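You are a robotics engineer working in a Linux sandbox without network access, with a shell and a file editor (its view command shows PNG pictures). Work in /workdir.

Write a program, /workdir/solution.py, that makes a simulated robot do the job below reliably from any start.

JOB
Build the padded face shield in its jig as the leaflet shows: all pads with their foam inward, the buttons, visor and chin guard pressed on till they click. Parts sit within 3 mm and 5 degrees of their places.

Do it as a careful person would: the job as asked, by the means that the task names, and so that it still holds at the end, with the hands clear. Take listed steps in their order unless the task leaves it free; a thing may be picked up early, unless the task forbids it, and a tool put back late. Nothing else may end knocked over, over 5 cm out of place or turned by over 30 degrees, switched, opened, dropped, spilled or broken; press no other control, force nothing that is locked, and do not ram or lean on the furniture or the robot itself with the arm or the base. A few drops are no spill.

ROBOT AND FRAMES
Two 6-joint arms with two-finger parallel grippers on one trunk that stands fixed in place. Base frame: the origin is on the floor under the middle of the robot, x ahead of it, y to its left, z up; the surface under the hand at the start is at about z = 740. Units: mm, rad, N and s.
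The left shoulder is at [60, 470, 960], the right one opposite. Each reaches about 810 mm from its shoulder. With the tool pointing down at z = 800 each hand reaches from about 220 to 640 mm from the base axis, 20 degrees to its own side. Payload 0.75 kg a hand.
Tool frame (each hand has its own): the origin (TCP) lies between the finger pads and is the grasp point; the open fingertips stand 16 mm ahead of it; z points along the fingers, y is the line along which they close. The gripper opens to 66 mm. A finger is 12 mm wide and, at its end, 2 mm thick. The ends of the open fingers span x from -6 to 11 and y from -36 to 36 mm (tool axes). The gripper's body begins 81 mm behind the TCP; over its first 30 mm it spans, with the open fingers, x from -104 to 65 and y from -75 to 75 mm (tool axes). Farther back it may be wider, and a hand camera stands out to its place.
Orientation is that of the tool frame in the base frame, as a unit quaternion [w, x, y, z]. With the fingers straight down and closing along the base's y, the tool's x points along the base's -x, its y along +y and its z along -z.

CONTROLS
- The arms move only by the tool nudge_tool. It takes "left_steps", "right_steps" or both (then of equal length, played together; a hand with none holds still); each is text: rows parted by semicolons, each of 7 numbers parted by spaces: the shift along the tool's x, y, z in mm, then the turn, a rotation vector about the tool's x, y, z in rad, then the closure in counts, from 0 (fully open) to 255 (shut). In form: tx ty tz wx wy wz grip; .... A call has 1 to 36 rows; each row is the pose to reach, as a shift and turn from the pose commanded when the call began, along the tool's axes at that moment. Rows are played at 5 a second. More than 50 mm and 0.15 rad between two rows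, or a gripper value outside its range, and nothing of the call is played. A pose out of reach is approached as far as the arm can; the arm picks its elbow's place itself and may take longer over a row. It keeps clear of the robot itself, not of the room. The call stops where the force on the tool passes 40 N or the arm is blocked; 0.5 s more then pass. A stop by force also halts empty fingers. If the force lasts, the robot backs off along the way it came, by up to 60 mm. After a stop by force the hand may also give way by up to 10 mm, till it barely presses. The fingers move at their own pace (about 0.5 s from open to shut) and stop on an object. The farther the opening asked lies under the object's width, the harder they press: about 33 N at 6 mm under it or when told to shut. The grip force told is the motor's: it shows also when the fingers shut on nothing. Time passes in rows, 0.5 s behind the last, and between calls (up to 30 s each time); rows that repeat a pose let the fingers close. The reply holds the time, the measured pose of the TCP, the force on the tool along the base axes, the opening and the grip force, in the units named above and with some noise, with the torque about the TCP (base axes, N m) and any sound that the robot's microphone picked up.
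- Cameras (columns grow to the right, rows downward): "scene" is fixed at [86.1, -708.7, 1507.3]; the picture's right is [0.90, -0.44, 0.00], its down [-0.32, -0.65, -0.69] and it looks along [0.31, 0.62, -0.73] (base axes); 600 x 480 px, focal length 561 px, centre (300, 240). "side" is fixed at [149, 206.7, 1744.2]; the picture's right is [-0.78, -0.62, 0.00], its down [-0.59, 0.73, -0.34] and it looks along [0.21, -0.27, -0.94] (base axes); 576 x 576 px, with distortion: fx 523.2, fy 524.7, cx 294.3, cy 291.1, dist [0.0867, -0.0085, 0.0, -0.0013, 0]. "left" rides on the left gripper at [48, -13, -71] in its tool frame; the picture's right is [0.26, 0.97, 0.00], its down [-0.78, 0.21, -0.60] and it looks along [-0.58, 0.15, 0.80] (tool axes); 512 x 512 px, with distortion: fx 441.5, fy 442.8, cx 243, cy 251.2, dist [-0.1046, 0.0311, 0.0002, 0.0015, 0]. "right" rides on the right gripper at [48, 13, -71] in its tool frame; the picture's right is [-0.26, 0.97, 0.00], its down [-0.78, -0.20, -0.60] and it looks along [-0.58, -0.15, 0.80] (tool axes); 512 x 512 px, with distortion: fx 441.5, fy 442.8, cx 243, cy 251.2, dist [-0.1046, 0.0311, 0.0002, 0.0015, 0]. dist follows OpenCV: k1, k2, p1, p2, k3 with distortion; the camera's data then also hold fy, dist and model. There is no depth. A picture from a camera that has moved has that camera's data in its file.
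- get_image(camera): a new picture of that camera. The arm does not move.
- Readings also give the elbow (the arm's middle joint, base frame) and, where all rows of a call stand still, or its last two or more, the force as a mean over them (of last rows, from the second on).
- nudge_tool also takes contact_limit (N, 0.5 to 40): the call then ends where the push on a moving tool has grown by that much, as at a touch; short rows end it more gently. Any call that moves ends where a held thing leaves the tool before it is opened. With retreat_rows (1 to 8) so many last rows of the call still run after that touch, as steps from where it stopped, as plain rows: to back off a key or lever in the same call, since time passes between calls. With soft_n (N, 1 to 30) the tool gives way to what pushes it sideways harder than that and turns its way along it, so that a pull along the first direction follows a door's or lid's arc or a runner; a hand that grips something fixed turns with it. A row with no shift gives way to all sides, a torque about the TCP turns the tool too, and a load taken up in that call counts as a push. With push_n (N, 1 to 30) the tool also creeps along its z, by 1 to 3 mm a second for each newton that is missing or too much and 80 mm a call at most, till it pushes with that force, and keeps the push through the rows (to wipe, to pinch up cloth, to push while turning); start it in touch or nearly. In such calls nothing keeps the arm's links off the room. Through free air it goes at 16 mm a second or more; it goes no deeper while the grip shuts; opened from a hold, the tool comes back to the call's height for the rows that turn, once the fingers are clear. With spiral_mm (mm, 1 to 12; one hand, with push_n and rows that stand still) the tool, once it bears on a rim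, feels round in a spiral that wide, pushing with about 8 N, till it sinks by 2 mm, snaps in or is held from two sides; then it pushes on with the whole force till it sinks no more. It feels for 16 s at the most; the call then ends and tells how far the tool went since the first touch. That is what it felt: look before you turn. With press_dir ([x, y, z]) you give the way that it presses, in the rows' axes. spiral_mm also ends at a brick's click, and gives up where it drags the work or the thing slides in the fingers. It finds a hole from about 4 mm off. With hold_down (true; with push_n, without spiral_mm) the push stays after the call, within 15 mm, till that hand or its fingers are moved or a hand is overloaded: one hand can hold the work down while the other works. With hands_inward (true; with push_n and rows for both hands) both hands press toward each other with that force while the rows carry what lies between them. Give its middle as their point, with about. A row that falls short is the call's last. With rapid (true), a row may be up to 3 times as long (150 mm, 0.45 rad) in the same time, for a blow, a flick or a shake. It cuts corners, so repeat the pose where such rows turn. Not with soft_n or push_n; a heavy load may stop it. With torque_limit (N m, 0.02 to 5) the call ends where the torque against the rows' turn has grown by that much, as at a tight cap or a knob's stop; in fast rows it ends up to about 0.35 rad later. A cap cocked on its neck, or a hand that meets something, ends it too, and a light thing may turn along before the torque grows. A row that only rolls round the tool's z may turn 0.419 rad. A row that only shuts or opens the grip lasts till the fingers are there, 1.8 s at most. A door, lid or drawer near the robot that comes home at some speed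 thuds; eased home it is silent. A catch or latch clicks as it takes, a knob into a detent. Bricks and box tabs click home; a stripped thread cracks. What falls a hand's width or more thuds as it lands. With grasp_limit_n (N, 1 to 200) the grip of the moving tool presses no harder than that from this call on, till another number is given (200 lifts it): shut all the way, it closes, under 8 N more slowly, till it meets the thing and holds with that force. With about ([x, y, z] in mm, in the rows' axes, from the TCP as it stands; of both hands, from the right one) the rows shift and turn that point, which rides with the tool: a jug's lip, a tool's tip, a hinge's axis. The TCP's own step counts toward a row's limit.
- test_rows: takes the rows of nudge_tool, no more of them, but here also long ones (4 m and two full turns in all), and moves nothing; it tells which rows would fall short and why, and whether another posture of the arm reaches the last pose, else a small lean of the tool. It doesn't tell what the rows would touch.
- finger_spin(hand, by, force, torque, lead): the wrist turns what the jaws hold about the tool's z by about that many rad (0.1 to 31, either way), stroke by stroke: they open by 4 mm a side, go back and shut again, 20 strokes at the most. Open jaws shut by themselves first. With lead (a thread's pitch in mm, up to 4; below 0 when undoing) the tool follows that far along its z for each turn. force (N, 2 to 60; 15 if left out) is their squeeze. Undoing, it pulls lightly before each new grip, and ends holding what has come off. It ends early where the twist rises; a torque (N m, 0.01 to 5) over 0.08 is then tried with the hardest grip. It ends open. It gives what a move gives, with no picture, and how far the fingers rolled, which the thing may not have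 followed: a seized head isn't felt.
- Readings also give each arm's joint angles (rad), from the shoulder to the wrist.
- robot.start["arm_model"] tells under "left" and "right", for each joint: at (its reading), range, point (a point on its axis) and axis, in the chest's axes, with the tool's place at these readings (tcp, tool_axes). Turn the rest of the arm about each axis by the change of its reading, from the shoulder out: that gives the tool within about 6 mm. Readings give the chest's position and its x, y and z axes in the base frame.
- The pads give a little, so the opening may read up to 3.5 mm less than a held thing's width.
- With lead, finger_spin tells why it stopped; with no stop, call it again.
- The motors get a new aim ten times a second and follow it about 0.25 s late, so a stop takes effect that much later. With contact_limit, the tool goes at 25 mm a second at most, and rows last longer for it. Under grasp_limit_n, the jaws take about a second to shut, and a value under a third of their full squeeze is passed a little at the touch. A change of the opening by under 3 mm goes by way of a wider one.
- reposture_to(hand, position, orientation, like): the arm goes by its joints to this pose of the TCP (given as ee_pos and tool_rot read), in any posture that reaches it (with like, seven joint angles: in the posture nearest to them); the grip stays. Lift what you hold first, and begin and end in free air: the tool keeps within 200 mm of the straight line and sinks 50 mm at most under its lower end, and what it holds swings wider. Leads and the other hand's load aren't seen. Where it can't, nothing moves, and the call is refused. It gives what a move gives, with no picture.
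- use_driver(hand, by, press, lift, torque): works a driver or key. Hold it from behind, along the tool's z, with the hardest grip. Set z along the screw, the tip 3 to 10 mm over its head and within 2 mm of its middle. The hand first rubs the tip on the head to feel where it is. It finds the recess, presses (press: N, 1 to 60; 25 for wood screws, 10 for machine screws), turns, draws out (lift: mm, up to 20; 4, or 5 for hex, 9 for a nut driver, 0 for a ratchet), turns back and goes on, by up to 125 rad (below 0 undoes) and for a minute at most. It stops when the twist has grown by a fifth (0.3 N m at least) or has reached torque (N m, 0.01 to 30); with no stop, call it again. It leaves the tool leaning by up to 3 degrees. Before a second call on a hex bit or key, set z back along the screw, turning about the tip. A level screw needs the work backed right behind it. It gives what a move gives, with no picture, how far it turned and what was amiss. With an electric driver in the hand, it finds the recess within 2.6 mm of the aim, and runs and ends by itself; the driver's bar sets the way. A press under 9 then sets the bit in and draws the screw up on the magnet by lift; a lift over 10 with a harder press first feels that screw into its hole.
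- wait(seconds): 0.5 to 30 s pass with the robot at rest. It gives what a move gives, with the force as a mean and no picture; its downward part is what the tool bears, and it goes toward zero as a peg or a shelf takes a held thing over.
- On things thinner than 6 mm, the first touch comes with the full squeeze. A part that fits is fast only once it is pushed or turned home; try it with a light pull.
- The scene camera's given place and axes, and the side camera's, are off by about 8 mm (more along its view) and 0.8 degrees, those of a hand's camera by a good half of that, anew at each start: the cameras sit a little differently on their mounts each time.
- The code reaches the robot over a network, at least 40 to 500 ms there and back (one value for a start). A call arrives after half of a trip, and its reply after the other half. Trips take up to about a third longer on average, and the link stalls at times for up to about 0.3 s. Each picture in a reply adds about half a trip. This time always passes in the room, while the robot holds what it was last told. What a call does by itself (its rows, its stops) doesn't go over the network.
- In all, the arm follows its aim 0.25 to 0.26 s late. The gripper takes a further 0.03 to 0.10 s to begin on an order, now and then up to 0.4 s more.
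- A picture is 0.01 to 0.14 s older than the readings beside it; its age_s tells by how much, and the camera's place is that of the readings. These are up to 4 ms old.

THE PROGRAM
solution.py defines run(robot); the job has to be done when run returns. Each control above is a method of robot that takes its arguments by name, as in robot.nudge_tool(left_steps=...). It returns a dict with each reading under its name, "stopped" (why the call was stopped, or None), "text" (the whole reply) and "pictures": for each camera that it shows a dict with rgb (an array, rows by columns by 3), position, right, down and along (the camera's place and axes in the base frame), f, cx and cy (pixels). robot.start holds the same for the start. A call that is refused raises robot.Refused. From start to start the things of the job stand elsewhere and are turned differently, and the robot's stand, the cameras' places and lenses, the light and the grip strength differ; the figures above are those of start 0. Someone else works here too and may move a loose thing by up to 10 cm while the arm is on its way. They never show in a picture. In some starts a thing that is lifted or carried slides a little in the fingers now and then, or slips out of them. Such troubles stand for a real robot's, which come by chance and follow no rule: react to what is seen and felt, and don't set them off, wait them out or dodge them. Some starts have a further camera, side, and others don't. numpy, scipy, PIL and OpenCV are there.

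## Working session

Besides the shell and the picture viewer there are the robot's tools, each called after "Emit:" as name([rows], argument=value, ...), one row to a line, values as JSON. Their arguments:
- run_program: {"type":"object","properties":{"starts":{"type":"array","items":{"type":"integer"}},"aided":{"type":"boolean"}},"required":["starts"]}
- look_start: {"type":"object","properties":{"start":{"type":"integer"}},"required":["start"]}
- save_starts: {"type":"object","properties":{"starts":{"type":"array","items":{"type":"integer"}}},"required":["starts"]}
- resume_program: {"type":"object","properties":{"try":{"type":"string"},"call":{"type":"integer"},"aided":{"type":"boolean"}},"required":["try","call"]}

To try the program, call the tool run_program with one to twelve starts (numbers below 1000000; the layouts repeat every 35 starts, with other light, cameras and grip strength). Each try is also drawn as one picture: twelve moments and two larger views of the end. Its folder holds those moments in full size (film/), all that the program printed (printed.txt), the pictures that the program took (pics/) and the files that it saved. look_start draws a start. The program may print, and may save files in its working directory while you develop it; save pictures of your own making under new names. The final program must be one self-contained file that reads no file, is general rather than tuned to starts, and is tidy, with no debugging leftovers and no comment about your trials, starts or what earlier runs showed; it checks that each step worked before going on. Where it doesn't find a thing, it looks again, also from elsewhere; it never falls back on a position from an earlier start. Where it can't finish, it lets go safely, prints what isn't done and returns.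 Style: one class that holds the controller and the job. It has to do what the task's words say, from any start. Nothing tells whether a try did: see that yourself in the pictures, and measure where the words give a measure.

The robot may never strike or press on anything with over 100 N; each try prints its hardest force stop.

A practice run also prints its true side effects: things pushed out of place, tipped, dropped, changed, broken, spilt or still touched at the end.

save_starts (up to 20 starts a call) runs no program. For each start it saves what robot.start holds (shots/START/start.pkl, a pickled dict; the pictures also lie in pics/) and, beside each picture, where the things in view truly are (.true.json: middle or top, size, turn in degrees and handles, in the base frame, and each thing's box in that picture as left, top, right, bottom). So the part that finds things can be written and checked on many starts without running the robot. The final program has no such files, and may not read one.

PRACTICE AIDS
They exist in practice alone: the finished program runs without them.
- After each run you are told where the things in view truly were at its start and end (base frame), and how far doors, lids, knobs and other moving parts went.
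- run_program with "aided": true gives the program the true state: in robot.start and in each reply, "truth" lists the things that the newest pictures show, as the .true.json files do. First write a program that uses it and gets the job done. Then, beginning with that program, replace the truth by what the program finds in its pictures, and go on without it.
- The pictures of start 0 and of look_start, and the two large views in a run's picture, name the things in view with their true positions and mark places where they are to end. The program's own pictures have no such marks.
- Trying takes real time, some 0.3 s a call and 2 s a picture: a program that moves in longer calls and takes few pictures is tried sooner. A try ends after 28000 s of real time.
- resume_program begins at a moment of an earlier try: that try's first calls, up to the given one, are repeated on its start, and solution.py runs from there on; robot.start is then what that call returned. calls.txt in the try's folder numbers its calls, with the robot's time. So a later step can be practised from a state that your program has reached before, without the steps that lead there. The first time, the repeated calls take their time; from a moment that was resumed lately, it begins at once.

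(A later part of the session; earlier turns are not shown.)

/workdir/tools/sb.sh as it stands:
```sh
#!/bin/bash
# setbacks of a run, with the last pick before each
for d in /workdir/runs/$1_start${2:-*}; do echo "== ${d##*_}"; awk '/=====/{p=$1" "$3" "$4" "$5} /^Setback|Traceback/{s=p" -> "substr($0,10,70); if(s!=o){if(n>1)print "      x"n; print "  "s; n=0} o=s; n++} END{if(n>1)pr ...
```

Emit:
run_program(starts=[140,141,142,143,144,145,146,147,148,149,150,151])

```text
start 140: the program ran to its end; ended at 973 s after 650 calls; force stops 0; side effects: none; picture: runs/039_start140/film.png
truly, at the start (base frame, mm): shield frame middle [347.0, 224.0, 753.0], turned 171.0 degrees; back strap middle [558.0, 225.0, 747.0], turned 48.0 degrees; wide pad middle [600.0, -379.0, 749.0], turned -42.0 degrees; wide pad middle [440.0, -192.0, 749.0], turned -50.0 degrees; wide pad middle [526.0, -223.0, 749.0], turned 158.0 degrees; wide pad middle [310.0, -257.0, 749.0], turned 95.0 degrees; temple pad middle [581.0, -224.0, 749.0], turned 86.0 degrees; temple pad middle [270.0, -197.0, 749.0], turned -156.0 degrees; strap button middle [286.0, -359.0, 746.0], turned 140.0 degrees; strap button middle [291.0, -102.0, 746.0], turned -160.0 degrees; shield visor middle [431.0, -449.0, 820.0], turned 166.0 degrees; chin guard middle [377.0, -275.0, 747.0], turned 90.0 degrees; leaflet middle [747.0, -94.0, 873.0], turned -95.0 degrees; clip packet middle [410.0, -580.0, 751.0], turned -95.0 degrees
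truly, at the end (base frame, mm): shield frame middle [476.0, -22.0, 761.0], turned -91.0 degrees; back strap middle [377.0, -20.0, 763.0], turned -91.0 degrees; wide pad middle [360.0, -19.0, 763.0], turned 89.0 degrees; wide pad middle [514.0, 24.0, 759.0], turned -46.0 degrees; wide pad middle [512.0, -70.0, 759.0], turned -136.0 degrees; wide pad middle [533.0, -23.0, 759.0], turned -91.0 degrees; temple pad middle [468.0, 46.0, 759.0], turned -1.0 degrees; temple pad middle [463.0, -88.0, 759.0], turned 179.0 degrees; strap button middle [392.0, -92.0, 775.0], turned 162.0 degrees; strap button middle [395.0, 52.0, 775.0], turned -146.0 degrees; shield visor middle [531.0, -23.0, 831.0], turned -91.0 degrees; chin guard middle [550.0, -23.0, 911.0], turned -91.0 degrees; clip packet middle [410.0, -580.0, 751.0], turned -95.0 degrees; ear saver bundle middle [320.0, -630.0, 750.0], turned -86.0 degrees; elastic roll middle [410.0, -680.0, 750.0], turned -90.0 degrees; pad packet middle [510.0, -640.0, 751.0], turned -95.0 degrees
calls 650 pics 145 cpu 206 setbacks 0 stuck 0 The face shield is built.

start 141: the program ran to its end; ended at 1212 s after 648 calls; force stops 0; side effects: none; picture: runs/039_start141/film.png
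truly, at the start (base frame, mm): shield frame middle [312.0, 395.0, 753.0], turned -82.0 degrees; back strap middle [511.0, 280.0, 747.0], turned -50.0 degrees; wide pad middle [235.0, 141.0, 749.0], turned -177.0 degrees; wide pad middle [598.0, 92.0, 749.0], turned -28.0 degrees; wide pad middle [280.0, -108.0, 749.0], turned 77.0 degrees; wide pad middle [343.0, -356.0, 749.0], turned -2.0 degrees; temple pad middle [280.0, -403.0, 749.0], turned 56.0 degrees; temple pad middle [325.0, -249.0, 749.0], turned 159.0 degrees; strap button middle [297.0, -59.0, 746.0], turned 177.0 degrees; strap button middle [318.0, 248.0, 746.0], turned -82.0 degrees; shield visor middle [458.0, -155.0, 820.0], turned -166.0 degrees; chin guard middle [482.0, -336.0, 747.0], turned 50.0 degrees; leaflet middle [738.0, 10.0, 873.0], turned -92.0 degrees
truly, at the end (base frame, mm): shield frame middle [426.0, 79.0, 761.0], turned -91.0 degrees; back strap middle [327.0, 80.0, 763.0], turned -91.0 degrees; wide pad middle [483.0, 77.0, 759.0], turned -91.0 degrees; wide pad middle [310.0, 80.0, 763.0], turned 89.0 degrees; wide pad middle [464.0, 125.0, 759.0], turned -46.0 degrees; wide pad middle [462.0, 30.0, 759.0], turned -136.0 degrees; temple pad middle [415.0, 12.0, 759.0], turned 179.0 degrees; temple pad middle [417.0, 146.0, 759.0], turned -1.0 degrees; strap button middle [345.0, 152.0, 775.0], turned 83.0 degrees; strap button middle [342.0, 8.0, 775.0], turned -152.0 degrees; shield visor middle [480.0, 78.0, 831.0], turned -91.0 degrees; chin guard middle [500.0, 77.0, 911.0], turned -91.0 degrees; clip packet middle [360.0, -480.0, 751.0], turned -95.0 degrees; ear saver bundle middle [270.0, -530.0, 750.0], turned -86.0 degrees; elastic roll middle [360.0, -580.0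, 750.0], turned -90.0 degrees; pad packet middle [460.0, -540.0, 751.0], turned -95.0 degrees
calls 648 pics 142 cpu 182 setbacks 0 stuck 1 The face shield is built.

start 142: the program ran to its end; ended at 1045 s after 770 calls; force stops 0; side effects: none; picture: runs/039_start142/film.png
truly, at the start (base frame, mm): shield frame middle [361.0, 318.0, 753.0], turned -173.0 degrees; back strap middle [602.0, 263.0, 747.0], turned -157.0 degrees; wide pad middle [393.0, -267.0, 749.0], turned 103.0 degrees; wide pad middle [546.0, -312.0, 749.0], turned -154.0 degrees; wide pad middle [434.0, -364.0, 749.0], turned 175.0 degrees; wide pad middle [320.0, -200.0, 749.0], turned 105.0 degrees; temple pad middle [416.0, -134.0, 749.0], turned -135.0 degrees; temple pad middle [352.0, -360.0, 749.0], turned 53.0 degrees; strap button middle [250.0, -16.0, 746.0], turned 155.0 degrees; strap button middle [466.0, -140.0, 746.0], turned 55.0 degrees; shield visor middle [668.0, -247.0, 820.0], turned -83.0 degrees; chin guard middle [630.0, -50.0, 747.0], turned -117.0 degrees; clip packet middle [410.0, -530.0, 751.0], turned -95.0 degrees; ear saver bundle middle [320.0, -580.0, 750.0], turned -86.0 degrees
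truly, at the end (base frame, mm): shield frame middle [476.0, 31.0, 761.0], turned -89.0 degrees; back strap middle [377.0, 29.0, 763.0], turned -89.0 degrees; wide pad middle [513.0, -16.0, 759.0], turned -134.0 degrees; wide pad middle [511.0, 79.0, 759.0], turned -44.0 degrees; wide pad middle [360.0, 29.0, 763.0], turned 91.0 degrees; wide pad middle [532.0, 32.0, 759.0], turned -89.0 degrees; temple pad middle [465.0, -37.0, 759.0], turned -179.0 degrees; temple pad middle [464.0, 98.0, 759.0], turned 1.0 degrees; strap button middle [392.0, 101.0, 775.0], turned -80.0 degrees; strap button middle [394.0, -43.0, 775.0], turned 97.0 degrees; shield visor middle [530.0, 31.0, 831.0], turned -89.0 degrees; chin guard middle [550.0, 32.0, 911.0], turned -89.0 degrees; ear saver bundle middle [320.0, -580.0, 750.0], turned -86.0 degrees; clip packet middle [410.0, -530.0, 751.0], turned -95.0 degrees; elastic roll middle [410.0, -630.0, 750.0], turned -90.0 degrees; pad packet middle [510.0, -590.0, 751.0], turned -95.0 degrees
calls 770 pics 163 cpu 207 setbacks 3 stuck 2 The face shield is built.

start 143: the program ran to its end; ended at 1024 s after 730 calls; force stops 0; side effects: none; picture: runs/039_start143/film.png
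truly, at the start (base frame, mm): shield frame middle [402.0, 320.0, 753.0], turned 88.0 degrees; back strap middle [645.0, 258.0, 747.0], turned 99.0 degrees; wide pad middle [335.0, -426.0, 749.0], turned 84.0 degrees; wide pad middle [389.0, -518.0, 749.0], turned -41.0 degrees; wide pad middle [549.0, -335.0, 749.0], turned 172.0 degrees; wide pad middle [323.0, -20.0, 749.0], turned -96.0 degrees; temple pad middle [352.0, -247.0, 749.0], turned -175.0 degrees; temple pad middle [364.0, -140.0, 749.0], turned 17.0 degrees; strap button middle [362.0, 129.0, 746.0], turned 131.0 degrees; strap button middle [479.0, -185.0, 746.0], turned 35.0 degrees; shield visor middle [659.0, -240.0, 820.0], turned -121.0 degrees; chin guard middle [704.0, -389.0, 747.0], turned 167.0 degrees; clip packet middle [460.0, -580.0, 751.0], turned -95.0 degrees; ear saver bundle middle [370.0, -630.0, 750.0], turned -86.0 degrees; pad packet middle [560.0, -640.0, 751.0], turned -95.0 degrees; elastic roll middle [460.0, -680.0, 750.0], turned -90.0 degrees
truly, at the end (base frame, mm): shield frame middle [525.0, -19.0, 761.0], turned -89.0 degrees; back strap middle [427.0, -21.0, 763.0], turned -89.0 degrees; wide pad middle [563.0, -66.0, 759.0], turned -134.0 degrees; wide pad middle [582.0, -18.0, 759.0], turned -89.0 degrees; wide pad middle [410.0, -20.0, 763.0], turned 91.0 degrees; wide pad middle [561.0, 29.0, 759.0], turned -44.0 degrees; temple pad middle [513.0, 48.0, 759.0], turned 1.0 degrees; temple pad middle [515.0, -87.0, 759.0], turned -179.0 degrees; strap button middle [442.0, 52.0, 775.0], turned -104.0 degrees; strap button middle [443.0, -92.0, 775.0], turned 51.0 degrees; shield visor middle [580.0, -19.0, 831.0], turned -89.0 degrees; chin guard middle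 [599.0, -19.0, 911.0], turned -89.0 degrees; ear saver bundle middle [370.0, -630.0, 750.0], turned -86.0 degrees; clip packet middle [460.0, -580.0, 751.0], turned -95.0 degrees; elastic roll middle [460.0, -680.0, 750.0], turned -90.0 degrees; pad packet middle [560.0, -640.0, 751.0], turned -95.0 degrees
calls 730 pics 156 cpu 203 setbacks 0 stuck 2 The face shield is built.

start 144: the program ran to its end; ended at 1488 s after 851 calls; force stops 0; side effects: none; picture: runs/039_start144/film.png
truly, at the start (base frame, mm): shield frame middle [392.0, 356.0, 753.0], turned 42.0 degrees; back strap middle [638.0, 304.0, 747.0], turned 118.0 degrees; wide pad middle [371.0, 91.0, 749.0], turned -75.0 degrees; wide pad middle [321.0, -289.0, 749.0], turned -123.0 degrees; wide pad middle [509.0, -130.0, 749.0], turned 43.0 degrees; wide pad middle [559.0, -229.0, 749.0], turned 97.0 degrees; temple pad middle [562.0, -303.0, 749.0], turned 81.0 degrees; temple pad middle [368.0, -72.0, 749.0], turned 23.0 degrees; strap button middle [361.0, -120.0, 746.0], turned 37.0 degrees; strap button middle [318.0, -118.0, 746.0], turned -156.0 degrees; shield visor middle [652.0, -116.0, 820.0], turned 103.0 degrees; chin guard middle [413.0, -389.0, 747.0], turned -171.0 degrees; clip packet middle [460.0, -480.0, 751.0], turned -95.0 degrees; ear saver bundle middle [370.0, -530.0, 750.0], turned -86.0 degrees; pad packet middle [560.0, -540.0, 751.0], turned -95.0 degrees; elastic roll middle [460.0, -580.0, 750.0], turned -90.0 degrees
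truly, at the end (base frame, mm): shield frame middle [526.0, 81.0, 761.0], turned -89.0 degrees; back strap middle [427.0, 80.0, 763.0], turned -89.0 degrees; wide pad middle [582.0, 83.0, 759.0], turned -89.0 degrees; wide pad middle [562.0, 129.0, 759.0], turned -44.0 degrees; wide pad middle [410.0, 79.0, 763.0], turned 91.0 degrees; wide pad middle [563.0, 35.0, 759.0], turned -134.0 degrees; temple pad middle [516.0, 14.0, 759.0], turned -179.0 degrees; temple pad middle [514.0, 148.0, 759.0], turned 1.0 degrees; strap button middle [444.0, 8.0, 775.0], turned -42.0 degrees; strap button middle [442.0, 152.0, 775.0], turned 121.0 degrees; shield visor middle [580.0, 82.0, 831.0], turned -89.0 degrees; chin guard middle [600.0, 82.0, 911.0], turned -89.0 degrees; ear saver bundle middle [370.0, -530.0, 750.0], turned -86.0 degrees; clip packet middle [460.0, -480.0, 751.0], turned -95.0 degrees; elastic roll middle [460.0, -580.0, 750.0], turned -90.0 degrees; pad packet middle [560.0, -540.0, 751.0], turned -95.0 degrees
calls 851 pics 179 cpu 244 setbacks 1 stuck 3 The face shield is built.

start 145: the program ran to its end; ended at 1083 s after 788 calls; force stops 0; side effects: none; picture: runs/039_start145/film.png
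truly, at the start (base frame, mm): shield frame middle [476.0, 227.0, 753.0], turned 89.0 degrees; back strap middle [685.0, 202.0, 747.0], turned -121.0 degrees; wide pad middle [326.0, -94.0, 749.0], turned 118.0 degrees; wide pad middle [450.0, -529.0, 749.0], turned 132.0 degrees; wide pad middle [480.0, -309.0, 749.0], turned 132.0 degrees; wide pad middle [386.0, -477.0, 749.0], turned -39.0 degrees; temple pad middle [411.0, -278.0, 749.0], turned 119.0 degrees; temple pad middle [691.0, -173.0, 749.0], turned 124.0 degrees; strap button middle [530.0, -263.0, 746.0], turned 37.0 degrees; strap button middle [484.0, 97.0, 746.0], turned 60.0 degrees; shield visor middle [629.0, -328.0, 820.0], turned -96.0 degrees; chin guard middle [437.0, -398.0, 747.0], turned 15.0 degrees
truly, at the end (base frame, mm): shield frame middle [525.0, -71.0, 761.0], turned -90.0 degrees; back strap middle [427.0, -71.0, 763.0], turned -90.0 degrees; wide pad middle [562.0, -23.0, 759.0], turned -45.0 degrees; wide pad middle [582.0, -72.0, 759.0], turned -90.0 degrees; wide pad middle [562.0, -118.0, 759.0], turned -135.0 degrees; wide pad middle [410.0, -70.0, 763.0], turned 90.0 degrees; temple pad middle [515.0, -4.0, 759.0], turned 0.0 degrees; temple pad middle [515.0, -138.0, 759.0], turned 180.0 degrees; strap button middle [443.0, -142.0, 775.0], turned -142.0 degrees; strap button middle [443.0, 2.0, 775.0], turned 77.0 degrees; shield visor middle [580.0, -71.0, 831.0], turned -90.0 degrees; chin guard middle [599.0, -71.0, 911.0], turned -90.0 degrees; ear saver bundle middle [370.0, -680.0, 750.0], turned -86.0 degrees; clip packet middle [460.0, -630.0, 751.0], turned -95.0 degrees; elastic roll middle [460.0, -730.0, 750.0], turned -90.0 degrees
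calls 788 pics 164 cpu 217 setbacks 0 stuck 6 The face shield is built.

start 146: the program ran to its end; ended at 1031 s after 607 calls; force stops 0; side effects: none; picture: runs/039_start146/film.png
truly, at the start (base frame, mm): shield frame middle [401.0, 216.0, 753.0], turned -3.0 degrees; back strap middle [568.0, 140.0, 747.0], turned -90.0 degrees; wide pad middle [455.0, -219.0, 749.0], turned -29.0 degrees; wide pad middle [397.0, -270.0, 749.0], turned -173.0 degrees; wide pad middle [464.0, -349.0, 749.0], turned 159.0 degrees; wide pad middle [315.0, -268.0, 749.0], turned 19.0 degrees; temple pad middle [304.0, -14.0, 749.0], turned 71.0 degrees; temple pad middle [557.0, -222.0, 749.0], turned 13.0 degrees; strap button middle [296.0, -143.0, 746.0], turned 62.0 degrees; strap button middle [391.0, 78.0, 746.0], turned 117.0 degrees; shield visor middle [631.0, -350.0, 820.0], turned -155.0 degrees; chin guard middle [508.0, -491.0, 747.0], turned -149.0 degrees
truly, at the end (base frame, mm): shield frame middle [476.0, -70.0, 761.0], turned -90.0 degrees; back strap middle [377.0, -69.0, 763.0], turned -90.0 degrees; wide pad middle [512.0, -118.0, 759.0], turned -135.0 degrees; wide pad middle [512.0, -22.0, 759.0], turned -45.0 degrees; wide pad middle [360.0, -70.0, 763.0], turned 90.0 degrees; wide pad middle [532.0, -70.0, 759.0], turned -90.0 degrees; temple pad middle [466.0, -137.0, 759.0], turned 180.0 degrees; temple pad middle [466.0, -3.0, 759.0], turned 0.0 degrees; strap button middle [393.0, -141.0, 775.0], turned -133.0 degrees; strap button middle [394.0, 3.0, 775.0], turned 117.0 degrees; shield visor middle [530.0, -70.0, 831.0], turned -90.0 degrees; chin guard middle [550.0, -70.0, 911.0], turned -90.0 degrees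; clip packet middle [410.0, -630.0, 751.0], turned -95.0 degrees; ear saver bundle middle [320.0, -680.0, 750.0], turned -86.0 degrees; elastic roll middle [410.0, -730.0, 750.0], turned -90.0 degrees; pad packet middle [510.0, -690.0, 751.0], turned -95.0 degrees
calls 607 pics 138 cpu 189 setbacks 0 stuck 1 The face shield is built.

start 147: the program ran to its end; ended at 935 s after 658 calls; force stops 0; side effects: none; picture: runs/039_start147/film.png
truly, at the start (base frame, mm): shield frame middle [360.0, 310.0, 753.0], turned -114.0 degrees; back strap middle [581.0, 298.0, 747.0], turned -127.0 degrees; wide pad middle [295.0, 38.0, 749.0], turned 179.0 degrees; wide pad middle [272.0, -179.0, 749.0], turned -26.0 degrees; wide pad middle [458.0, -159.0, 749.0], turned -18.0 degrees; wide pad middle [511.0, -178.0, 749.0], turned 98.0 degrees; temple pad middle [373.0, -471.0, 749.0], turned -155.0 degrees; temple pad middle [370.0, -266.0, 749.0], turned 100.0 degrees; strap button middle [519.0, 136.0, 746.0], turned -59.0 degrees; strap button middle [308.0, -110.0, 746.0], turned -128.0 degrees; shield visor middle [492.0, -321.0, 820.0], turned -27.0 degrees; chin guard middle [620.0, -172.0, 747.0], turned -33.0 degrees; clip packet middle [410.0, -580.0, 751.0], turned -95.0 degrees; ear saver bundle middle [320.0, -630.0, 750.0], turned -86.0 degrees; pad packet middle [510.0, -640.0, 751.0], turned -95.0 degrees; elastic roll middle [410.0, -680.0, 750.0], turned -90.0 degrees
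truly, at the end (base frame, mm): shield frame middle [476.0, -21.0, 761.0], turned -91.0 degrees; back strap middle [377.0, -19.0, 763.0], turned -91.0 degrees; wide pad middle [514.0, 25.0, 759.0], turned -46.0 degrees; wide pad middle [512.0, -70.0, 759.0], turned -136.0 degrees; wide pad middle [533.0, -23.0, 759.0], turned -91.0 degrees; wide pad middle [360.0, -19.0, 763.0], turned 89.0 degrees; temple pad middle [467.0, 46.0, 759.0], turned -1.0 degrees; temple pad middle [464.0, -88.0, 759.0], turned 179.0 degrees; strap button middle [395.0, 52.0, 775.0], turned -58.0 degrees; strap button middle [392.0, -92.0, 775.0], turned 155.0 degrees; shield visor middle [530.0, -22.0, 831.0], turned -91.0 degrees; chin guard middle [550.0, -23.0, 911.0], turned -91.0 degrees; clip packet middle [410.0, -580.0, 751.0], turned -95.0 degrees; ear saver bundle middle [320.0, -630.0, 750.0], turned -86.0 degrees; elastic roll middle [410.0, -680.0, 750.0], turned -90.0 degrees; pad packet middle [510.0, -640.0, 751.0], turned -95.0 degrees
calls 658 pics 145 cpu 198 setbacks 0 stuck 2 The face shield is built.

start 148: the program ran to its end; ended at 1196 s after 732 calls; force stops 0; side effects: none; picture: runs/039_start148/film.png
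truly, at the start (base frame, mm): shield frame middle [345.0, 297.0, 753.0], turned 72.0 degrees; back strap middle [715.0, 352.0, 747.0], turned -35.0 degrees; wide pad middle [454.0, -440.0, 749.0], turned -84.0 degrees; wide pad middle [515.0, -239.0, 749.0], turned 118.0 degrees; wide pad middle [378.0, -358.0, 749.0], turned 87.0 degrees; wide pad middle [329.0, -309.0, 749.0], turned 173.0 degrees; temple pad middle [313.0, -423.0, 749.0], turned 144.0 degrees; temple pad middle [582.0, -358.0, 749.0], turned 35.0 degrees; strap button middle [252.0, -136.0, 746.0], turned -155.0 degrees; strap button middle [504.0, 198.0, 746.0], turned -172.0 degrees; shield visor middle [626.0, -196.0, 820.0], turned 90.0 degrees; chin guard middle [346.0, -206.0, 747.0], turned -75.0 degrees
truly, at the end (base frame, mm): shield frame middle [476.0, 29.0, 761.0], turned -91.0 degrees; back strap middle [377.0, 31.0, 763.0], turned -91.0 degrees; wide pad middle [360.0, 32.0, 763.0], turned 89.0 degrees; wide pad middle [532.0, 27.0, 759.0], turned -91.0 degrees; wide pad middle [513.0, 76.0, 759.0], turned -46.0 degrees; wide pad middle [511.0, -20.0, 759.0], turned -136.0 degrees; temple pad middle [467.0, 96.0, 759.0], turned -1.0 degrees; temple pad middle [464.0, -38.0, 759.0], turned 179.0 degrees; strap button middle [392.0, -41.0, 775.0], turned 1.0 degrees; strap button middle [395.0, 103.0, 775.0], turned 142.0 degrees; shield visor middle [530.0, 28.0, 831.0], turned -91.0 degrees; chin guard middle [550.0, 28.0, 911.0], turned -91.0 degrees; ear saver bundle middle [320.0, -580.0, 750.0], turned -86.0 degrees; clip packet middle [410.0, -530.0, 751.0], turned -95.0 degrees; elastic roll middle [410.0, -630.0, 750.0], turned -90.0 degrees; pad packet middle [510.0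, -590.0, 751.0], turned -95.0 degrees
calls 732 pics 157 cpu 253 setbacks 0 stuck 1 The face shield is built.

start 149: the program ran to its end; ended at 1176 s after 659 calls; force stops 0; side effects: none; picture: runs/039_start149/film.png
truly, at the start (base frame, mm): shield frame middle [354.0, 267.0, 753.0], turned -93.0 degrees; back strap middle [570.0, 265.0, 747.0], turned 138.0 degrees; wide pad middle [363.0, -397.0, 749.0], turned -30.0 degrees; wide pad middle [378.0, -327.0, 749.0], turned -68.0 degrees; wide pad middle [312.0, -166.0, 749.0], turned 17.0 degrees; wide pad middle [392.0, -199.0, 749.0], turned -94.0 degrees; temple pad middle [296.0, -434.0, 749.0], turned -52.0 degrees; temple pad middle [559.0, -175.0, 749.0], turned 2.0 degrees; strap button middle [294.0, -36.0, 746.0], turned 108.0 degrees; strap button middle [309.0, -91.0, 746.0], turned -99.0 degrees; shield visor middle [540.0, -447.0, 820.0], turned 61.0 degrees; chin guard middle [444.0, -236.0, 747.0], turned -83.0 degrees; clip packet middle [410.0, -580.0, 751.0], turned -95.0 degrees; ear saver bundle middle [320.0, -630.0, 750.0], turned -86.0 degrees; pad packet middle [510.0, -640.0, 751.0], turned -95.0 degrees; leaflet middle [735.0, -47.0, 873.0], turned -92.0 degrees
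truly, at the end (base frame, mm): shield frame middle [475.0, -20.0, 761.0], turned -90.0 degrees; back strap middle [376.0, -20.0, 763.0], turned -90.0 degrees; wide pad middle [512.0, -67.0, 759.0], turned -135.0 degrees; wide pad middle [531.0, -19.0, 759.0], turned -90.0 degrees; wide pad middle [511.0, 28.0, 759.0], turned -45.0 degrees; wide pad middle [359.0, -20.0, 763.0], turned 90.0 degrees; temple pad middle [464.0, -87.0, 759.0], turned -180.0 degrees; temple pad middle [464.0, 47.0, 759.0], turned 0.0 degrees; strap button middle [392.0, 52.0, 775.0], turned 46.0 degrees; strap button middle [392.0, -92.0, 775.0], turned -51.0 degrees; shield visor middle [529.0, -20.0, 831.0], turned -90.0 degrees; chin guard middle [549.0, -20.0, 911.0], turned -90.0 degrees; clip packet middle [410.0, -580.0, 751.0], turned -95.0 degrees; ear saver bundle middle [320.0, -630.0, 750.0], turned -86.0 degrees; elastic roll middle [410.0, -680.0, 750.0], turned -90.0 degrees; pad packet middle [510.0, -640.0, 751.0], turned -95.0 degrees
calls 659 pics 157 cpu 235 setbacks 3 stuck 1 The face shield is built.

start 150: the program ran to its end; ended at 1242 s after 878 calls; force stops 0; side effects: none; picture: runs/039_start150/film.png
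truly, at the start (base frame, mm): shield frame middle [438.0, 259.0, 753.0], turned -90.0 degrees; back strap middle [629.0, 147.0, 747.0], turned 75.0 degrees; wide pad middle [304.0, -123.0, 749.0], turned -81.0 degrees; wide pad middle [338.0, -577.0, 749.0], turned 83.0 degrees; wide pad middle [330.0, -479.0, 749.0], turned -58.0 degrees; wide pad middle [557.0, -456.0, 749.0], turned 120.0 degrees; temple pad middle [609.0, -443.0, 749.0], turned 107.0 degrees; temple pad middle [695.0, -295.0, 749.0], turned 86.0 degrees; strap button middle [537.0, 117.0, 746.0], turned -58.0 degrees; strap button middle [436.0, 131.0, 746.0], turned 0.0 degrees; shield visor middle [580.0, -314.0, 820.0], turned -100.0 degrees; chin guard middle [408.0, -252.0, 747.0], turned -45.0 degrees
truly, at the end (base frame, mm): shield frame middle [526.0, -70.0, 761.0], turned -91.0 degrees; back strap middle [427.0, -69.0, 763.0], turned -90.0 degrees; wide pad middle [582.0, -71.0, 759.0], turned -91.0 degrees; wide pad middle [562.0, -118.0, 759.0], turned -136.0 degrees; wide pad middle [562.0, -23.0, 759.0], turned -46.0 degrees; wide pad middle [410.0, -68.0, 763.0], turned 90.0 degrees; temple pad middle [515.0, -3.0, 759.0], turned -1.0 degrees; temple pad middle [514.0, -137.0, 759.0], turned 179.0 degrees; strap button middle [444.0, 3.0, 775.0], turned -68.0 degrees; strap button middle [442.0, -141.0, 775.0], turned 67.0 degrees; shield visor middle [580.0, -71.0, 831.0], turned -90.0 degrees; chin guard middle [600.0, -71.0, 911.0], turned -90.0 degrees; ear saver bundle middle [370.0, -680.0, 750.0], turned -86.0 degrees; clip packet middle [460.0, -630.0, 751.0], turned -95.0 degrees; elastic roll middle [460.0, -730.0, 750.0], turned -90.0 degrees
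calls 878 pics 184 cpu 238 setbacks 1 stuck 5 The face shield is built.

start 151: the program ran to its end; ended at 1235 s after 818 calls; force stops 0; side effects: none; picture: runs/039_start151/film.png
truly, at the start (base frame, mm): shield frame middle [323.0, 331.0, 753.0], turned -52.0 degrees; back strap middle [586.0, 392.0, 747.0], turned -3.0 degrees; wide pad middle [529.0, -119.0, 749.0], turned -144.0 degrees; wide pad middle [538.0, -199.0, 749.0], turned 86.0 degrees; wide pad middle [259.0, -83.0, 749.0], turned 140.0 degrees; wide pad middle [439.0, -351.0, 749.0], turned -131.0 degrees; temple pad middle [307.0, -428.0, 749.0], turned 62.0 degrees; temple pad middle [384.0, -418.0, 749.0], turned -25.0 degrees; strap button middle [284.0, 94.0, 746.0], turned 48.0 degrees; strap button middle [552.0, 214.0, 746.0], turned 150.0 degrees; shield visor middle [654.0, -299.0, 820.0], turned 99.0 degrees; chin guard middle [407.0, -234.0, 747.0], turned 57.0 degrees
truly, at the end (base frame, mm): shield frame middle [476.0, 30.0, 761.0], turned -89.0 degrees; back strap middle [377.0, 29.0, 763.0], turned -89.0 degrees; wide pad middle [513.0, -17.0, 759.0], turned -134.0 degrees; wide pad middle [360.0, 30.0, 763.0], turned 91.0 degrees; wide pad middle [532.0, 30.0, 759.0], turned -89.0 degrees; wide pad middle [512.0, 78.0, 759.0], turned -44.0 degrees; temple pad middle [465.0, -37.0, 759.0], turned -179.0 degrees; temple pad middle [465.0, 97.0, 759.0], turned 1.0 degrees; strap button middle [392.0, 101.0, 775.0], turned 108.0 degrees; strap button middle [394.0, -43.0, 775.0], turned 131.0 degrees; shield visor middle [530.0, 31.0, 831.0], turned -89.0 degrees; chin guard middle [550.0, 31.0, 911.0], turned -89.0 degrees; clip packet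 middle [410.0, -530.0, 751.0], turned -95.0 degrees; ear saver bundle middle [320.0, -580.0, 750.0], turned -86.0 degrees; elastic roll middle [410.0, -630.0, 750.0], turned -90.0 degrees; pad packet middle [510.0, -590.0, 751.0], turned -95.0 degrees
calls 818 pics 176 cpu 267 setbacks 2 stuck 4 The face shield is built.
```

```bash
cd /workdir && tools/sb.sh 039; ls runs/039_start140 | head -20
```

```text
== start140
== start141
== start142
  #579 temple pad right -> the temple pad is not where it was.
  #579 temple pad right -> things are not where they were.
  #642 visor right cost -> the visor is not home.
== start143
== start144
  #689 visor right cost -> the visor is not home.
== start145
== start146
== start147
== start148
== start149
  #72 strap left cost -> the strap is not where it was.
  #72 strap left cost -> things are not where they were.
  #422 temple pad right -> the temple pad is not home.
== start150
  #501 temple pad right -> the temple pad is held amiss.
== start151
  #36 frame left cost -> the frame is not home.
  #94 frame left cost -> the frame is not home.
calls.txt
film
film.png
log.pkl
o001_r.jpg
o002_l.jpg
o003_l.jpg
o004_l.jpg
o005_l.jpg
o006_r.jpg
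o007_r.jpg
o008_r.jpg
o009_r.jpg
o010_r.jpg
o011_r.jpg
o012_r.jpg
o013_l.jpg
o014_l.jpg
o015_l.jpg
o016_l.jpg
```

```bash
cd /workdir && cat src/g_class.py
```

```text
# ---------------------------------------------------------------- the controller and the job

ON_TABLE = (0.15, 0.002)          # how far a resting part may be off in height and in tilt
MODEL_ERROR = np.diag(np.repeat((0.12, 0.0012), 3) ** 2)
JOLT = np.array([0.5, 0.1, 0.5, 0.005, 0.03, 0.005])  # how far a part may shift in the fingers
SLIDE = np.array([4, 0.5, 4, 0.03, 0.2, 0.03])        # and how far it may slide there
KNOCK = np.array([3, 3, 3, 0.03, 0.03, 0.04])         # how far a fitted part may be knocked
SUBSETS = np.array(list(itertools.product((False, True), repeat=6)))
SCATTER = np.array([0.12, 0.12, 0.3, 0.12, 0.12, 0.12])   # of a joint's landing, in its friction
RELEASES = np.array([6.0, 8.0, 10.0])                 # by which the fingers may open to let go
WIDER = np.array([0.0, 5.0, 10.0])                    # by which they may open more than a grip needs
BEARING = 20.0                    # an upward force that is more than the joints' friction
APPROACH = np.array([0, 35, 70])[:, None, None]     # heights at which a grip is checked
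PLATE_GRID = grid(np.linspace(-120, 120, 13), np.linspace(-120, 120, 13), [0]).reshape(-1, 3)
QUARTERS = np.array([(330, -200), (330, -470), (620, -470), (620, -200), (330, 280), (620, 280)])
RASTER = grid((450, 300, 600), np.arange(-500, 401, 150)).reshape(-1, 2)
LOW_THINGS = TABLE + 12           # the level that a hand on its way takes for the ground
AWKWARD = 12                      # the cost of a carry above which a stopover is considered
HOPELESS = 100                    # the cost of what cannot be done
MOST_STOPOVERS = 4                # for one part
MOST_SETBACKS = 8                 # in one step
MOST_ATTEMPTS = 80                # in the whole job
ASIDE = shift((0, 0, 0, 0, 1.2, 0, -1.2), (0, 0, 1.2, -1.2, 0, 0, 0), 0)   # tries at a gate
ARC_AXIS = shift(-RADIUS, 0, 0)   # of the visor and the chin guard, in their own frames
UPWARD = shift(0, 0, 1) - np.eye(4)


def require(condition, trouble):
    """Ends a step that has not worked."""
    if not condition:
        raise RuntimeError(trouble)


def raised(place, height):
    return place + np.multiply.outer(height, UPWARD)


def planar(distance, angle):
    """The spread of a resting part that may be off by this distance and angle."""
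    return np.array([distance, distance, ON_TABLE[0], ON_TABLE[1], ON_TABLE[1], angle])


def sideways_doubt(keys, spread):
    """How far a part's keys may be off across its own z, as a standard deviation."""
    slopes = np.array([adjoint(pose(-np.array(key)))[:2] for key in keys])
    return np.sqrt(np.linalg.eigvalsh(slopes @ spread @ slopes.transpose(0, 2, 1)).max())


def read_tool(reply, hand):
    axes = Rotation.from_quat(np.roll(reply[f"{hand}_tool_rot"], -1)).as_matrix()
    return pose(reply[f"{hand}_ee_pos"], axes)


def read_eye(picture):
    u, _, v = np.linalg.svd(np.transpose([picture[axis] for axis in ("right", "down", "along")]))
    return pose(picture["position"], u @ v)


class ShieldBuilder:
    """Finds the parts, and fits them one after the other as the leaflet shows."""

    def __init__(self, robot):
        self.robot, self.kinds = robot, part_kinds()
        self.state, self.spread = np.zeros(0), np.zeros((0, 0))
        self.things, self.leads, self.seats, self.surveyed = [], {}, leaflet_steps(), False
        self.snaps, self.setbacks, self.chance = 0, 0, np.random.default_rng(0)
        self.tops, self.clutter = MAP[..., -1, 2], np.zeros((0, 3))
        self.arms = [self.new_arm("left", -1), self.new_arm("right", 1)]

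    # ------------------------------------------------------------ what is known

    def new_slot(self, spread):
        """Makes room in the filter for entries with these standard deviations."""
        slot = slice(len(self.state), len(self.state) + len(spread))
        self.state = np.pad(self.state, (0, len(spread)))
        self.spread = np.pad(self.spread, (0, len(spread)))
        self.spread[slot, slot] = np.diag(np.square(spread))
        return slot

    def new_arm(self, name, side):
        start = self.robot.start
        tool = read_tool(start, name)
        joints = backward(side, tool)
        return Record(name=name, side=side, slot=self.new_slot(ARM_SPREAD), joints=joints,
                      camera=inverse(tool) @ read_eye(start["pictures"][name]),
                      view=read_view(start["pictures"][name]), aim=joints - droop(joints),
                      aim_known=False, opening=OPEN, gap=start[f"{name}_finger_gap"], load=None,
                      least_gap=0, push=0, mounted=False, stations=[])

    def new_thing(self, name, place, spread):
        thing = Record(slot=self.new_slot(spread), name=name, kind=self.kinds[name], place=place,
                       solid=self.kinds[name].solid, holder=None, base=None, fitted=False,
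                       stopovers=0)
        self.things.append(thing)
        return thing

    def riders(self, base):
        """All that sits on a thing, the topmost first."""
        return [rider for thing in self.things if base and thing.base is base
                for rider in (*self.riders(thing), thing)]

    def forget(self, thing):
        for rider in self.riders(thing):
            self.forget(rider)
        for seat in self.seats:
            seat.part = None if seat.part is thing else seat.part
        self.leads[thing.name] = self.middle(thing)
        self.anchor(thing, thing.place)
        self.things.remove(thing)

    def named(self, name):
        return [thing for thing in self.things if thing.name == name]

    def links(self, arm, joints=None, state=None):
        """The true poses of the forearm and of the tool at these joint readings."""
        joints = arm.joints if joints is None else joints
        errors = (self.state if state is None else state)[..., arm.slot]
        forearm, tool = forward(arm.side, joints + joint_errors(errors, joints))
        base = pose(shoulder(arm.side)) @ twist(errors[..., BASE]) @ pose(-shoulder(arm.side))
        return base @ forearm, base @ tool @ twist(errors[..., FLANGE] + errors[..., DRIFT])

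    def tool(self, arm, joints=None, state=None):
        return self.links(arm, joints, state)[1]

    def eye(self, arm, joints=None, state=None):
        errors = (self.state if state is None else state)[..., arm.slot]
        return self.tool(arm, joints, state) @ arm.camera @ twist(errors[..., MOUNT])

    def postures(self, arm, tools):
        """The joint readings that put the tool truly at these poses, and their strain."""
        errors = self.state[arm.slot]
        base = pose(shoulder(arm.side)) @ twist(errors[BASE]) @ pose(-shoulder(arm.side))
        bare = inverse(base) @ tools @ inverse(twist(errors[FLANGE] + errors[DRIFT]))
        true = backward(arm.side, bare)
        joints = true - joint_errors(errors, true - joint_errors(errors, true))
        return joints, strain(arm.side, bare, joints)

    def where(self, thing, state=None):
        own = thing.place @ twist((self.state if state is None else state)[..., thing.slot])
        if thing.holder:
            return self.tool(thing.holder, state=state) @ own
        return self.where(thing.base, state) @ own if thing.base else own

    def middle(self, thing):
        """The point of the table under a thing's middle."""
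        return carry(self.where(thing), thing.solid.middles).mean(0)[:2]

    def anchor(self, thing, place, holder=None, base=None):
        """Forgets what was known of a thing's pose, and puts it in a hand, on a base or by itself."""
        thing.place, thing.holder, thing.base = place, holder, base
        self.state[thing.slot] = self.spread[thing.slot] = self.spread[:, thing.slot] = 0
        for arm in self.arms:
            if arm is holder or arm.load is thing:
                arm.load = thing if arm is holder else None

    def loosen(self, thing, spread, about=np.eye(4)):
        """Allows for a move of the thing, along and about the axes of a pose in its own frame."""
        moves = adjoint(about) * spread
        self.spread[thing.slot, thing.slot] += moves @ moves.T

    def linearised(self, function):
        """A pose that is a function of the filter's state, and its twist for each entry of that."""
        nudge, size = 1e-5, len(self.state)
        poses = function(self.state + nudge * np.eye(size + 1, size, -1))
        return poses[0], untwist(inverse(poses[0]) @ poses[1:]).T / nudge

    def note_tool(self, arm, tool):
        """Takes in a reading of the tool's pose. What was learnt of its drift fades as it moves."""
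        joints = backward(arm.side, tool)
        kept = np.exp(-norm(joints - arm.joints) / 0.5)
        drift = np.arange(len(self.state))[arm.slot][DRIFT]
        self.state[drift] *= kept
        self.spread[drift] *= kept
        self.spread[:, drift] *= kept
        self.spread[drift, drift] += (1 - kept ** 2) * DRIFT_SPREAD ** 2
        arm.joints = joints

    def note(self, reply):
        for arm in self.arms:
            self.note_tool(arm, read_tool(reply, arm.name))
            arm.gap = reply[f"{arm.name}_finger_gap"]
            arm.push = reply[f"{arm.name}_contact_force"][2]
            if f"({arm.name} hand): the held thing left" in reply["text"]:
                arm.least_gap = np.inf
        self.snaps += "snap" in reply["text"]
        return reply

    # ------------------------------------------------------------ looking

    def bodies(self, arm, without=None, joints=None):
        """All that this hand's camera may see, as solids with their poses in its frame."""
        other = self.other(arm)
        forearm, tool = self.links(other)
        bodies = [(fingers_solid(round(arm.gap * 2) / 2), self.tool(arm, joints)),
                  (fingers_solid(round(other.gap * 2) / 2), tool), (HAND_SOLID, tool),
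                  (FOREARM_SOLID, forearm)]
        bodies += [(thing.solid, self.where(thing)) for thing in self.things if thing is not without]
        to_eye = inverse(self.eye(arm, joints))
        return [(body, to_eye @ place) for body, place in bodies]

    def measure(self, arm, body, world_pose, others, tries=1, search=None, share=0.0):
        """Fits a body whose pose is a function of the filter's state, and learns from a good fit."""
        seen, slopes = self.linearised(lambda state: inverse(self.eye(arm, state=state))
                                       @ world_pose(state))
        shared = self.spread @ slopes.T
        search = slopes @ shared if search is None else search
        found = best_fit(arm.view, body, seen, search, others, tries)
        if found:
            found.good = found.good and found.share > share
        if found and found.good:
            soften = np.linalg.inv(np.eye(6) + found.told @ MODEL_ERROR)
            told, pull = soften @ found.told, soften @ found.pull
            gain = shared @ np.linalg.inv(np.eye(6) + told @ slopes @ shared)
            self.state += gain @ pull
            self.spread -= gain @ told @ shared.T
            self.spread = (self.spread + self.spread.T) / 2
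        return found

    def track(self, arm, thing, **how):
        """Whether the hand's newest picture shows the thing; None if it cannot tell."""
        others = self.bodies(arm, without=thing)
        found = self.measure(arm, thing.solid, lambda state: self.where(thing, state), others, **how)
        if found and thing.kind.landmark and thing.fitted and not how and found.surprise > SURPRISE:
            return self.refind(arm, thing, KNOCK)
        if found and thing.kind.arched and not (how or thing.fitted) and found.share < 0.88:
            if found.count > 35 and self.turn_along(arm, thing, others, found.count + 25):
                return self.track(arm, thing, tries=1)
        return found and found.good

    def turn_along(self, arm, thing, others, least):
        """Turns an arched part along its arc if at least so many points of its outline fit then.

        Most of them fit however it is turned; only its ends tell.
        """
        seen, slopes = self.linearised(lambda state: inverse(self.eye(arm, state=state))
                                       @ self.where(thing, state))
        along = adjoint(ARC_AXIS) @ (0, 0, 0, 0, 0, 0.03)
        spread = slopes @ self.spread @ slopes.T + np.outer(along, along)
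        turns = ARC_AXIS @ turn(2, np.arange(-5, 6) * 0.07) @ inverse(ARC_AXIS)
        fits = [fit(arm.view, thing.solid, seen @ move, spread, others) for move in turns]
        counts = [found.count if found and found.good and found.share > 0.85 else 0 for found in fits]
        if max(counts) >= least:
            error = twist(self.state[thing.slot])
            thing.place = thing.place @ error @ turns[np.argmax(counts)] @ inverse(error)
            self.loosen(thing, planar(1, 0.04), ARC_AXIS)
        return max(counts) >= least

    def snap(self, arm):
        picture = self.robot.get_image(camera=arm.name)["pictures"][arm.name]
        self.note_tool(arm, read_eye(picture) @ inverse(arm.camera))
        arm.view = read_view(picture, arm.view.wood)

    def look(self, arm, *wanted):
        """Takes a picture, and tracks these things and the landmarks in it. Tells which were seen."""
        self.snap(arm)
        seen = [self.track(arm, thing) for thing in wanted]
        for thing in self.things:
            if thing not in wanted and not thing.holder and (thing.kind.landmark or not thing.base):
                self.track(arm, thing)
        return seen

    def refind(self, arm, thing, spread, about=np.eye(4)):
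        """Searches the picture for a thing that may have moved. What was known holds if that fails."""
        before = self.spread.copy()
        self.loosen(thing, spread, about)
        found = self.track(arm, thing, tries=16, share=0.75)
        self.spread = self.spread if found else before
        return found

    def find_mount(self, arm):
        """Learns from the open fingers how the camera sits on the hand."""
        found = self.measure(arm, fingers_solid(OPEN), lambda state: self.tool(arm, state=state), [],
                             tries=24, share=0.85)
        arm.mounted = bool(found and found.good)

    def viewpoints(self, arm, target, distances, slants):
        """Clear postures in which the camera looks at a point, and how awkward each is."""
        way, slant, roll, far = grid(np.arange(12) * np.pi / 6, slants, np.arange(12) * np.pi / 6,
                                     distances).reshape(-1, 4).T
        tools = (pose(target) @ turn(2, way) @ turn(1, np.pi - slant) @ turn(2, roll)
                 @ shift(0, 0, -far) @ inverse(arm.camera @ turn(0, 0.1)))
        joints, costs = self.postures(arm, tools)
        joints, costs = joints[costs < 3], costs[costs < 3]
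        clear = self.path_room(arm, joints, self.obstacles(arm)) > 24 if len(joints) else []
        return joints[clear], costs[clear]

    def relation(self, thing, base):
        """A part's pose on a base, and its covariance."""
        relative, slopes = self.linearised(lambda state: inverse(self.where(base, state))
                                           @ self.where(thing, state))
        return relative, slopes @ self.spread @ slopes.T

    def watch(self, arm, thing, base):
        """Takes the camera to where it tells most about how a part lies over its base."""
        relative, spread = self.relation(thing, base)
        known = np.linalg.inv(spread + MODEL_ERROR)

        def doubt_after(joints):
            spread = 0
            for body, to_part in ((thing, np.eye(6)), (base, adjoint(inverse(relative)))):
                place = inverse(self.eye(arm, joints)) @ self.where(body)
                slopes = outline(arm.view, body.solid, place, self.bodies(arm, body, joints)).slopes
                told = slopes.T @ slopes * (len(slopes) > 20) + np.diag(np.repeat((1e-3, 9), 3))
                spread += to_part @ (np.linalg.inv(told) + MODEL_ERROR) @ to_part.T
            return sideways_doubt(thing.kind.keys, np.linalg.inv(known + np.linalg.inv(spread)))

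        target = carry(self.where(thing), thing.kind.keys).mean(0)
        distances = 0.25 * norm(thing.solid.hull.corners).max() + np.array([155, 195, 240, 295])
        joints, costs = self.viewpoints(arm, target, distances, (0.4, 0.75, 1.05, 1.3))
        costs[norm(self.eye(arm, joints)[:, :3, 3] - self.eye(arm)[:3, 3]) < 60] += 30
        some = self.chance.permutation(len(costs))[:36]
        best = sorted(some, key=lambda i: doubt_after(joints[i]) * (20 + costs[i]))[:4]
        return any(self.travel(arm, self.tool(arm, joints[i])) for i in best)

    # ------------------------------------------------------------ moving

    def play(self, arm, aims, pace=1.0):
        """Leads the arm's aim through these joint angles."""
        path = [arm.aim]
        for aim in np.clip(aims, -JOINT_LIMITS, JOINT_LIMITS):
            tools = forward(arm.side, np.linspace(path[-1], aim, 21))[1]
            steps = 20 * untwist(inverse(tools[:-1]) @ tools[1:])
            rows = max(norm(steps[:, :3]).max() / 44, norm(steps[:, 3:]).max() / 0.13) / pace
            path += list(np.linspace(path[-1], aim, int(rows) + 2)[1:])
        closure = round(np.interp(arm.opening, *CLOSURES))
        for first in range(0, len(path) - 1, 18):
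            tools = forward(arm.side, np.array(path[first:first + 19]))[1]
            rows = ";".join(" ".join(f"{value:.5f}" for value in row) + f" {closure}"
                            for row in untwist(inverse(tools[0]) @ tools[1:]))
            reply = self.note(self.robot.nudge_tool(**{f"{arm.name}_steps": rows}))
            arm.aim = path[first:first + 19][-1]
            if reply["stopped"] or "out of reach" in reply["text"]:
                arm.aim, arm.aim_known = arm.joints, False
                raise RuntimeError(f"the {arm.name} arm was stopped: {reply['stopped'] or 'out of reach'}")
        require(not self.has_dropped(arm), f"the {arm.name} hand has lost its part")

    def has_dropped(self, arm):
        return arm.load and arm.gap < arm.least_gap

    def reset_aim(self, arm):
        """Gives the arm an absolute pose, so that its aim is known again. Needs free air."""
        tool = forward(arm.side, arm.aim)[1]
        self.note(self.robot.reposture_to(
            hand=arm.name, position=tool[:3, 3].tolist(), like=np.insert(arm.aim, 2, 0).tolist(),
            orientation=np.roll(Rotation.from_matrix(tool[:3, :3]).as_quat(), 1).tolist()))
        arm.aim_known = True

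    def fingers(self, arm, opening):
        arm.opening = opening
        self.play(arm, [aim_for(arm.joints, 0)] * 3)

    def step(self, arm, change, push=0.0):
        """Turns the joints by this much, and pushes down with this force."""
        aim = aim_for(arm.joints, change) + give(arm.side, arm.joints, (0, 0, -push))
        self.play(arm, [aim], pace=0.4)

    def correction(self, arm, goal, keys):
        """The turns of the joints that bring the keys (points of the tool) nearest to the goal.

        A joint that is moved lands a little off, so only those are moved that are worth it.
        Gives the turns, and the size of the error that there is now.
        """
        joints = self.postures(arm, goal)[0]
        tools = self.tool(arm, np.vstack([joints + 1e-4 * np.eye(6), arm.joints]))
        errors = (carry(tools, keys) - carry(goal, keys)) * (1, 1, 0.25) / np.sqrt(len(keys))
        errors = np.c_[errors.reshape(7, -1), 20 * untwist(inverse(goal) @ tools)[:, 3:]]
        slopes, off = errors[:6].T / 1e-4, arm.joints - joints
        changes = -(np.linalg.pinv(slopes * SUBSETS[:, None], 1e-6) @ (slopes @ off)) * SUBSETS
        scatter = SUBSETS * (0.0005 + SCATTER * stiction(joints)) * norm(slopes.T)
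        costs = (norm((off + changes) @ slopes.T) ** 2 + norm(scatter) ** 2
                 + (10 * norm(changes + off * SUBSETS)) ** 2)
        return changes[np.argmin(costs)], norm(errors[6])

    def settle(self, arm, goal, keys, tolerance=0.45, rounds=8):
        """Brings the tool to the goal in free air. Gives the error that is left."""
        for done in range(rounds + 1):
            change, error = self.correction(arm, goal, keys)
            if error < tolerance or not change.any() or done == rounds or arm.push > BEARING:
                return error
            self.step(arm, change * (0.8 if error < 1.5 else 1))

    # ------------------------------------------------------------ keeping clear

    def other(self, arm):
        return self.arms[arm is self.arms[0]]

    def obstacles(self, arm, without=None, arms=True):
        """Points on everything that this arm must not touch."""
        forearm, tool = self.links(self.other(arm))
        spared = [without, arm.load, *self.riders(arm.load)]
        clouds = [carry(self.where(thing), thing.solid.cloud) for thing in self.things
                  if thing not in spared]
        if not self.named("visor"):
            clouds.append(ROOF)
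        if arms:
            clouds += [carry(tool, HAND_CLOUD), carry(forearm, FOREARM_CLOUD)]
        return np.vstack([self.clutter, *clouds])

    def room(self, arm, joints, opening, cloud):
        """For each posture, the free room round the fingers and round the rest of the arm."""
        forearm, tool = self.links(arm, joints)
        fingers = [distance_to(shape, tool, cloud) for shape in finger_shapes(round(opening))]
        bulk = [distance_to(FOREARM_SHAPE, forearm, cloud),
                room_to_body(arm.side, forward(arm.side, joints)[1])]
        for shape in HAND_SHAPES:
            bulk += [distance_to(shape, tool, cloud),
                     carry(tool, shape.corners)[..., 2].min(1) - TABLE - PLATE / 2]
        return np.min(fingers, 0), np.min(bulk, 0)

    def roomiest(self, arm, joints, openings):
        """The opening that leaves the fingers most room in this posture."""
        cloud = self.obstacles(arm, arms=False)
        return max(openings, key=lambda opening: (
            self.room(arm, joints[None], opening, cloud)[0][0] + 0.2 * opening))

    def path_room(self, arm, joints, cloud):
        """The free room round the arm and its load at each posture."""
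        tool = self.tool(arm, joints)
        rooms = [*self.room(arm, joints, arm.gap, cloud), carry(tool, [(3, 0, 16)])[:, 0, 2] - LOW_THINGS]
        if arm.load:
            places = tool @ inverse(self.tool(arm)) @ self.where(arm.load)
            hull = arm.load.solid.hull
            rooms += [distance_to(hull, places, cloud),
                      carry(places, hull.corners)[..., 2].min(1) - LOW_THINGS]
        return np.min(rooms, 0)

    def travel(self, arm, goal):
        """Takes the tool to a pose, rising on the way as far as is needed to stay clear."""
        cloud, here, end = self.obstacles(arm), self.tool(arm), self.postures(arm, goal)[0]
        wanted = min(20, *self.path_room(arm, np.array([arm.joints, end]), cloud) - 1)
        lowest, routes = min(here[2, 3], goal[2, 3]), []
        for level in lowest + np.array([0, 30, 60, 100, 150, 200, 260, 330]):
            tops = [raised(p, max(level - p[2, 3], 0)) for p in (here, goal)]
            stops = [arm.joints, *self.postures(arm, np.array(tops))[0], end]
            path = np.vstack([np.linspace(a, b, int(abs(b - a).max() / 0.04) + 2)
                              for a, b in itertools.pairwise(stops)])
            routes.append((self.path_room(arm, path, cloud).min(), stops))
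            if routes[-1][0] >= wanted:
                break
        room, stops = max(routes, key=lambda route: route[0])
        if room < min(wanted, 4):
            return False
        aims = [aim_for(a, b - a) for a, b in itertools.pairwise(stops) if abs(b - a).max() > 0.003]
        if aims:
            self.play(arm, aims, pace=0.7 if arm.load else 1.0)
        return True
```

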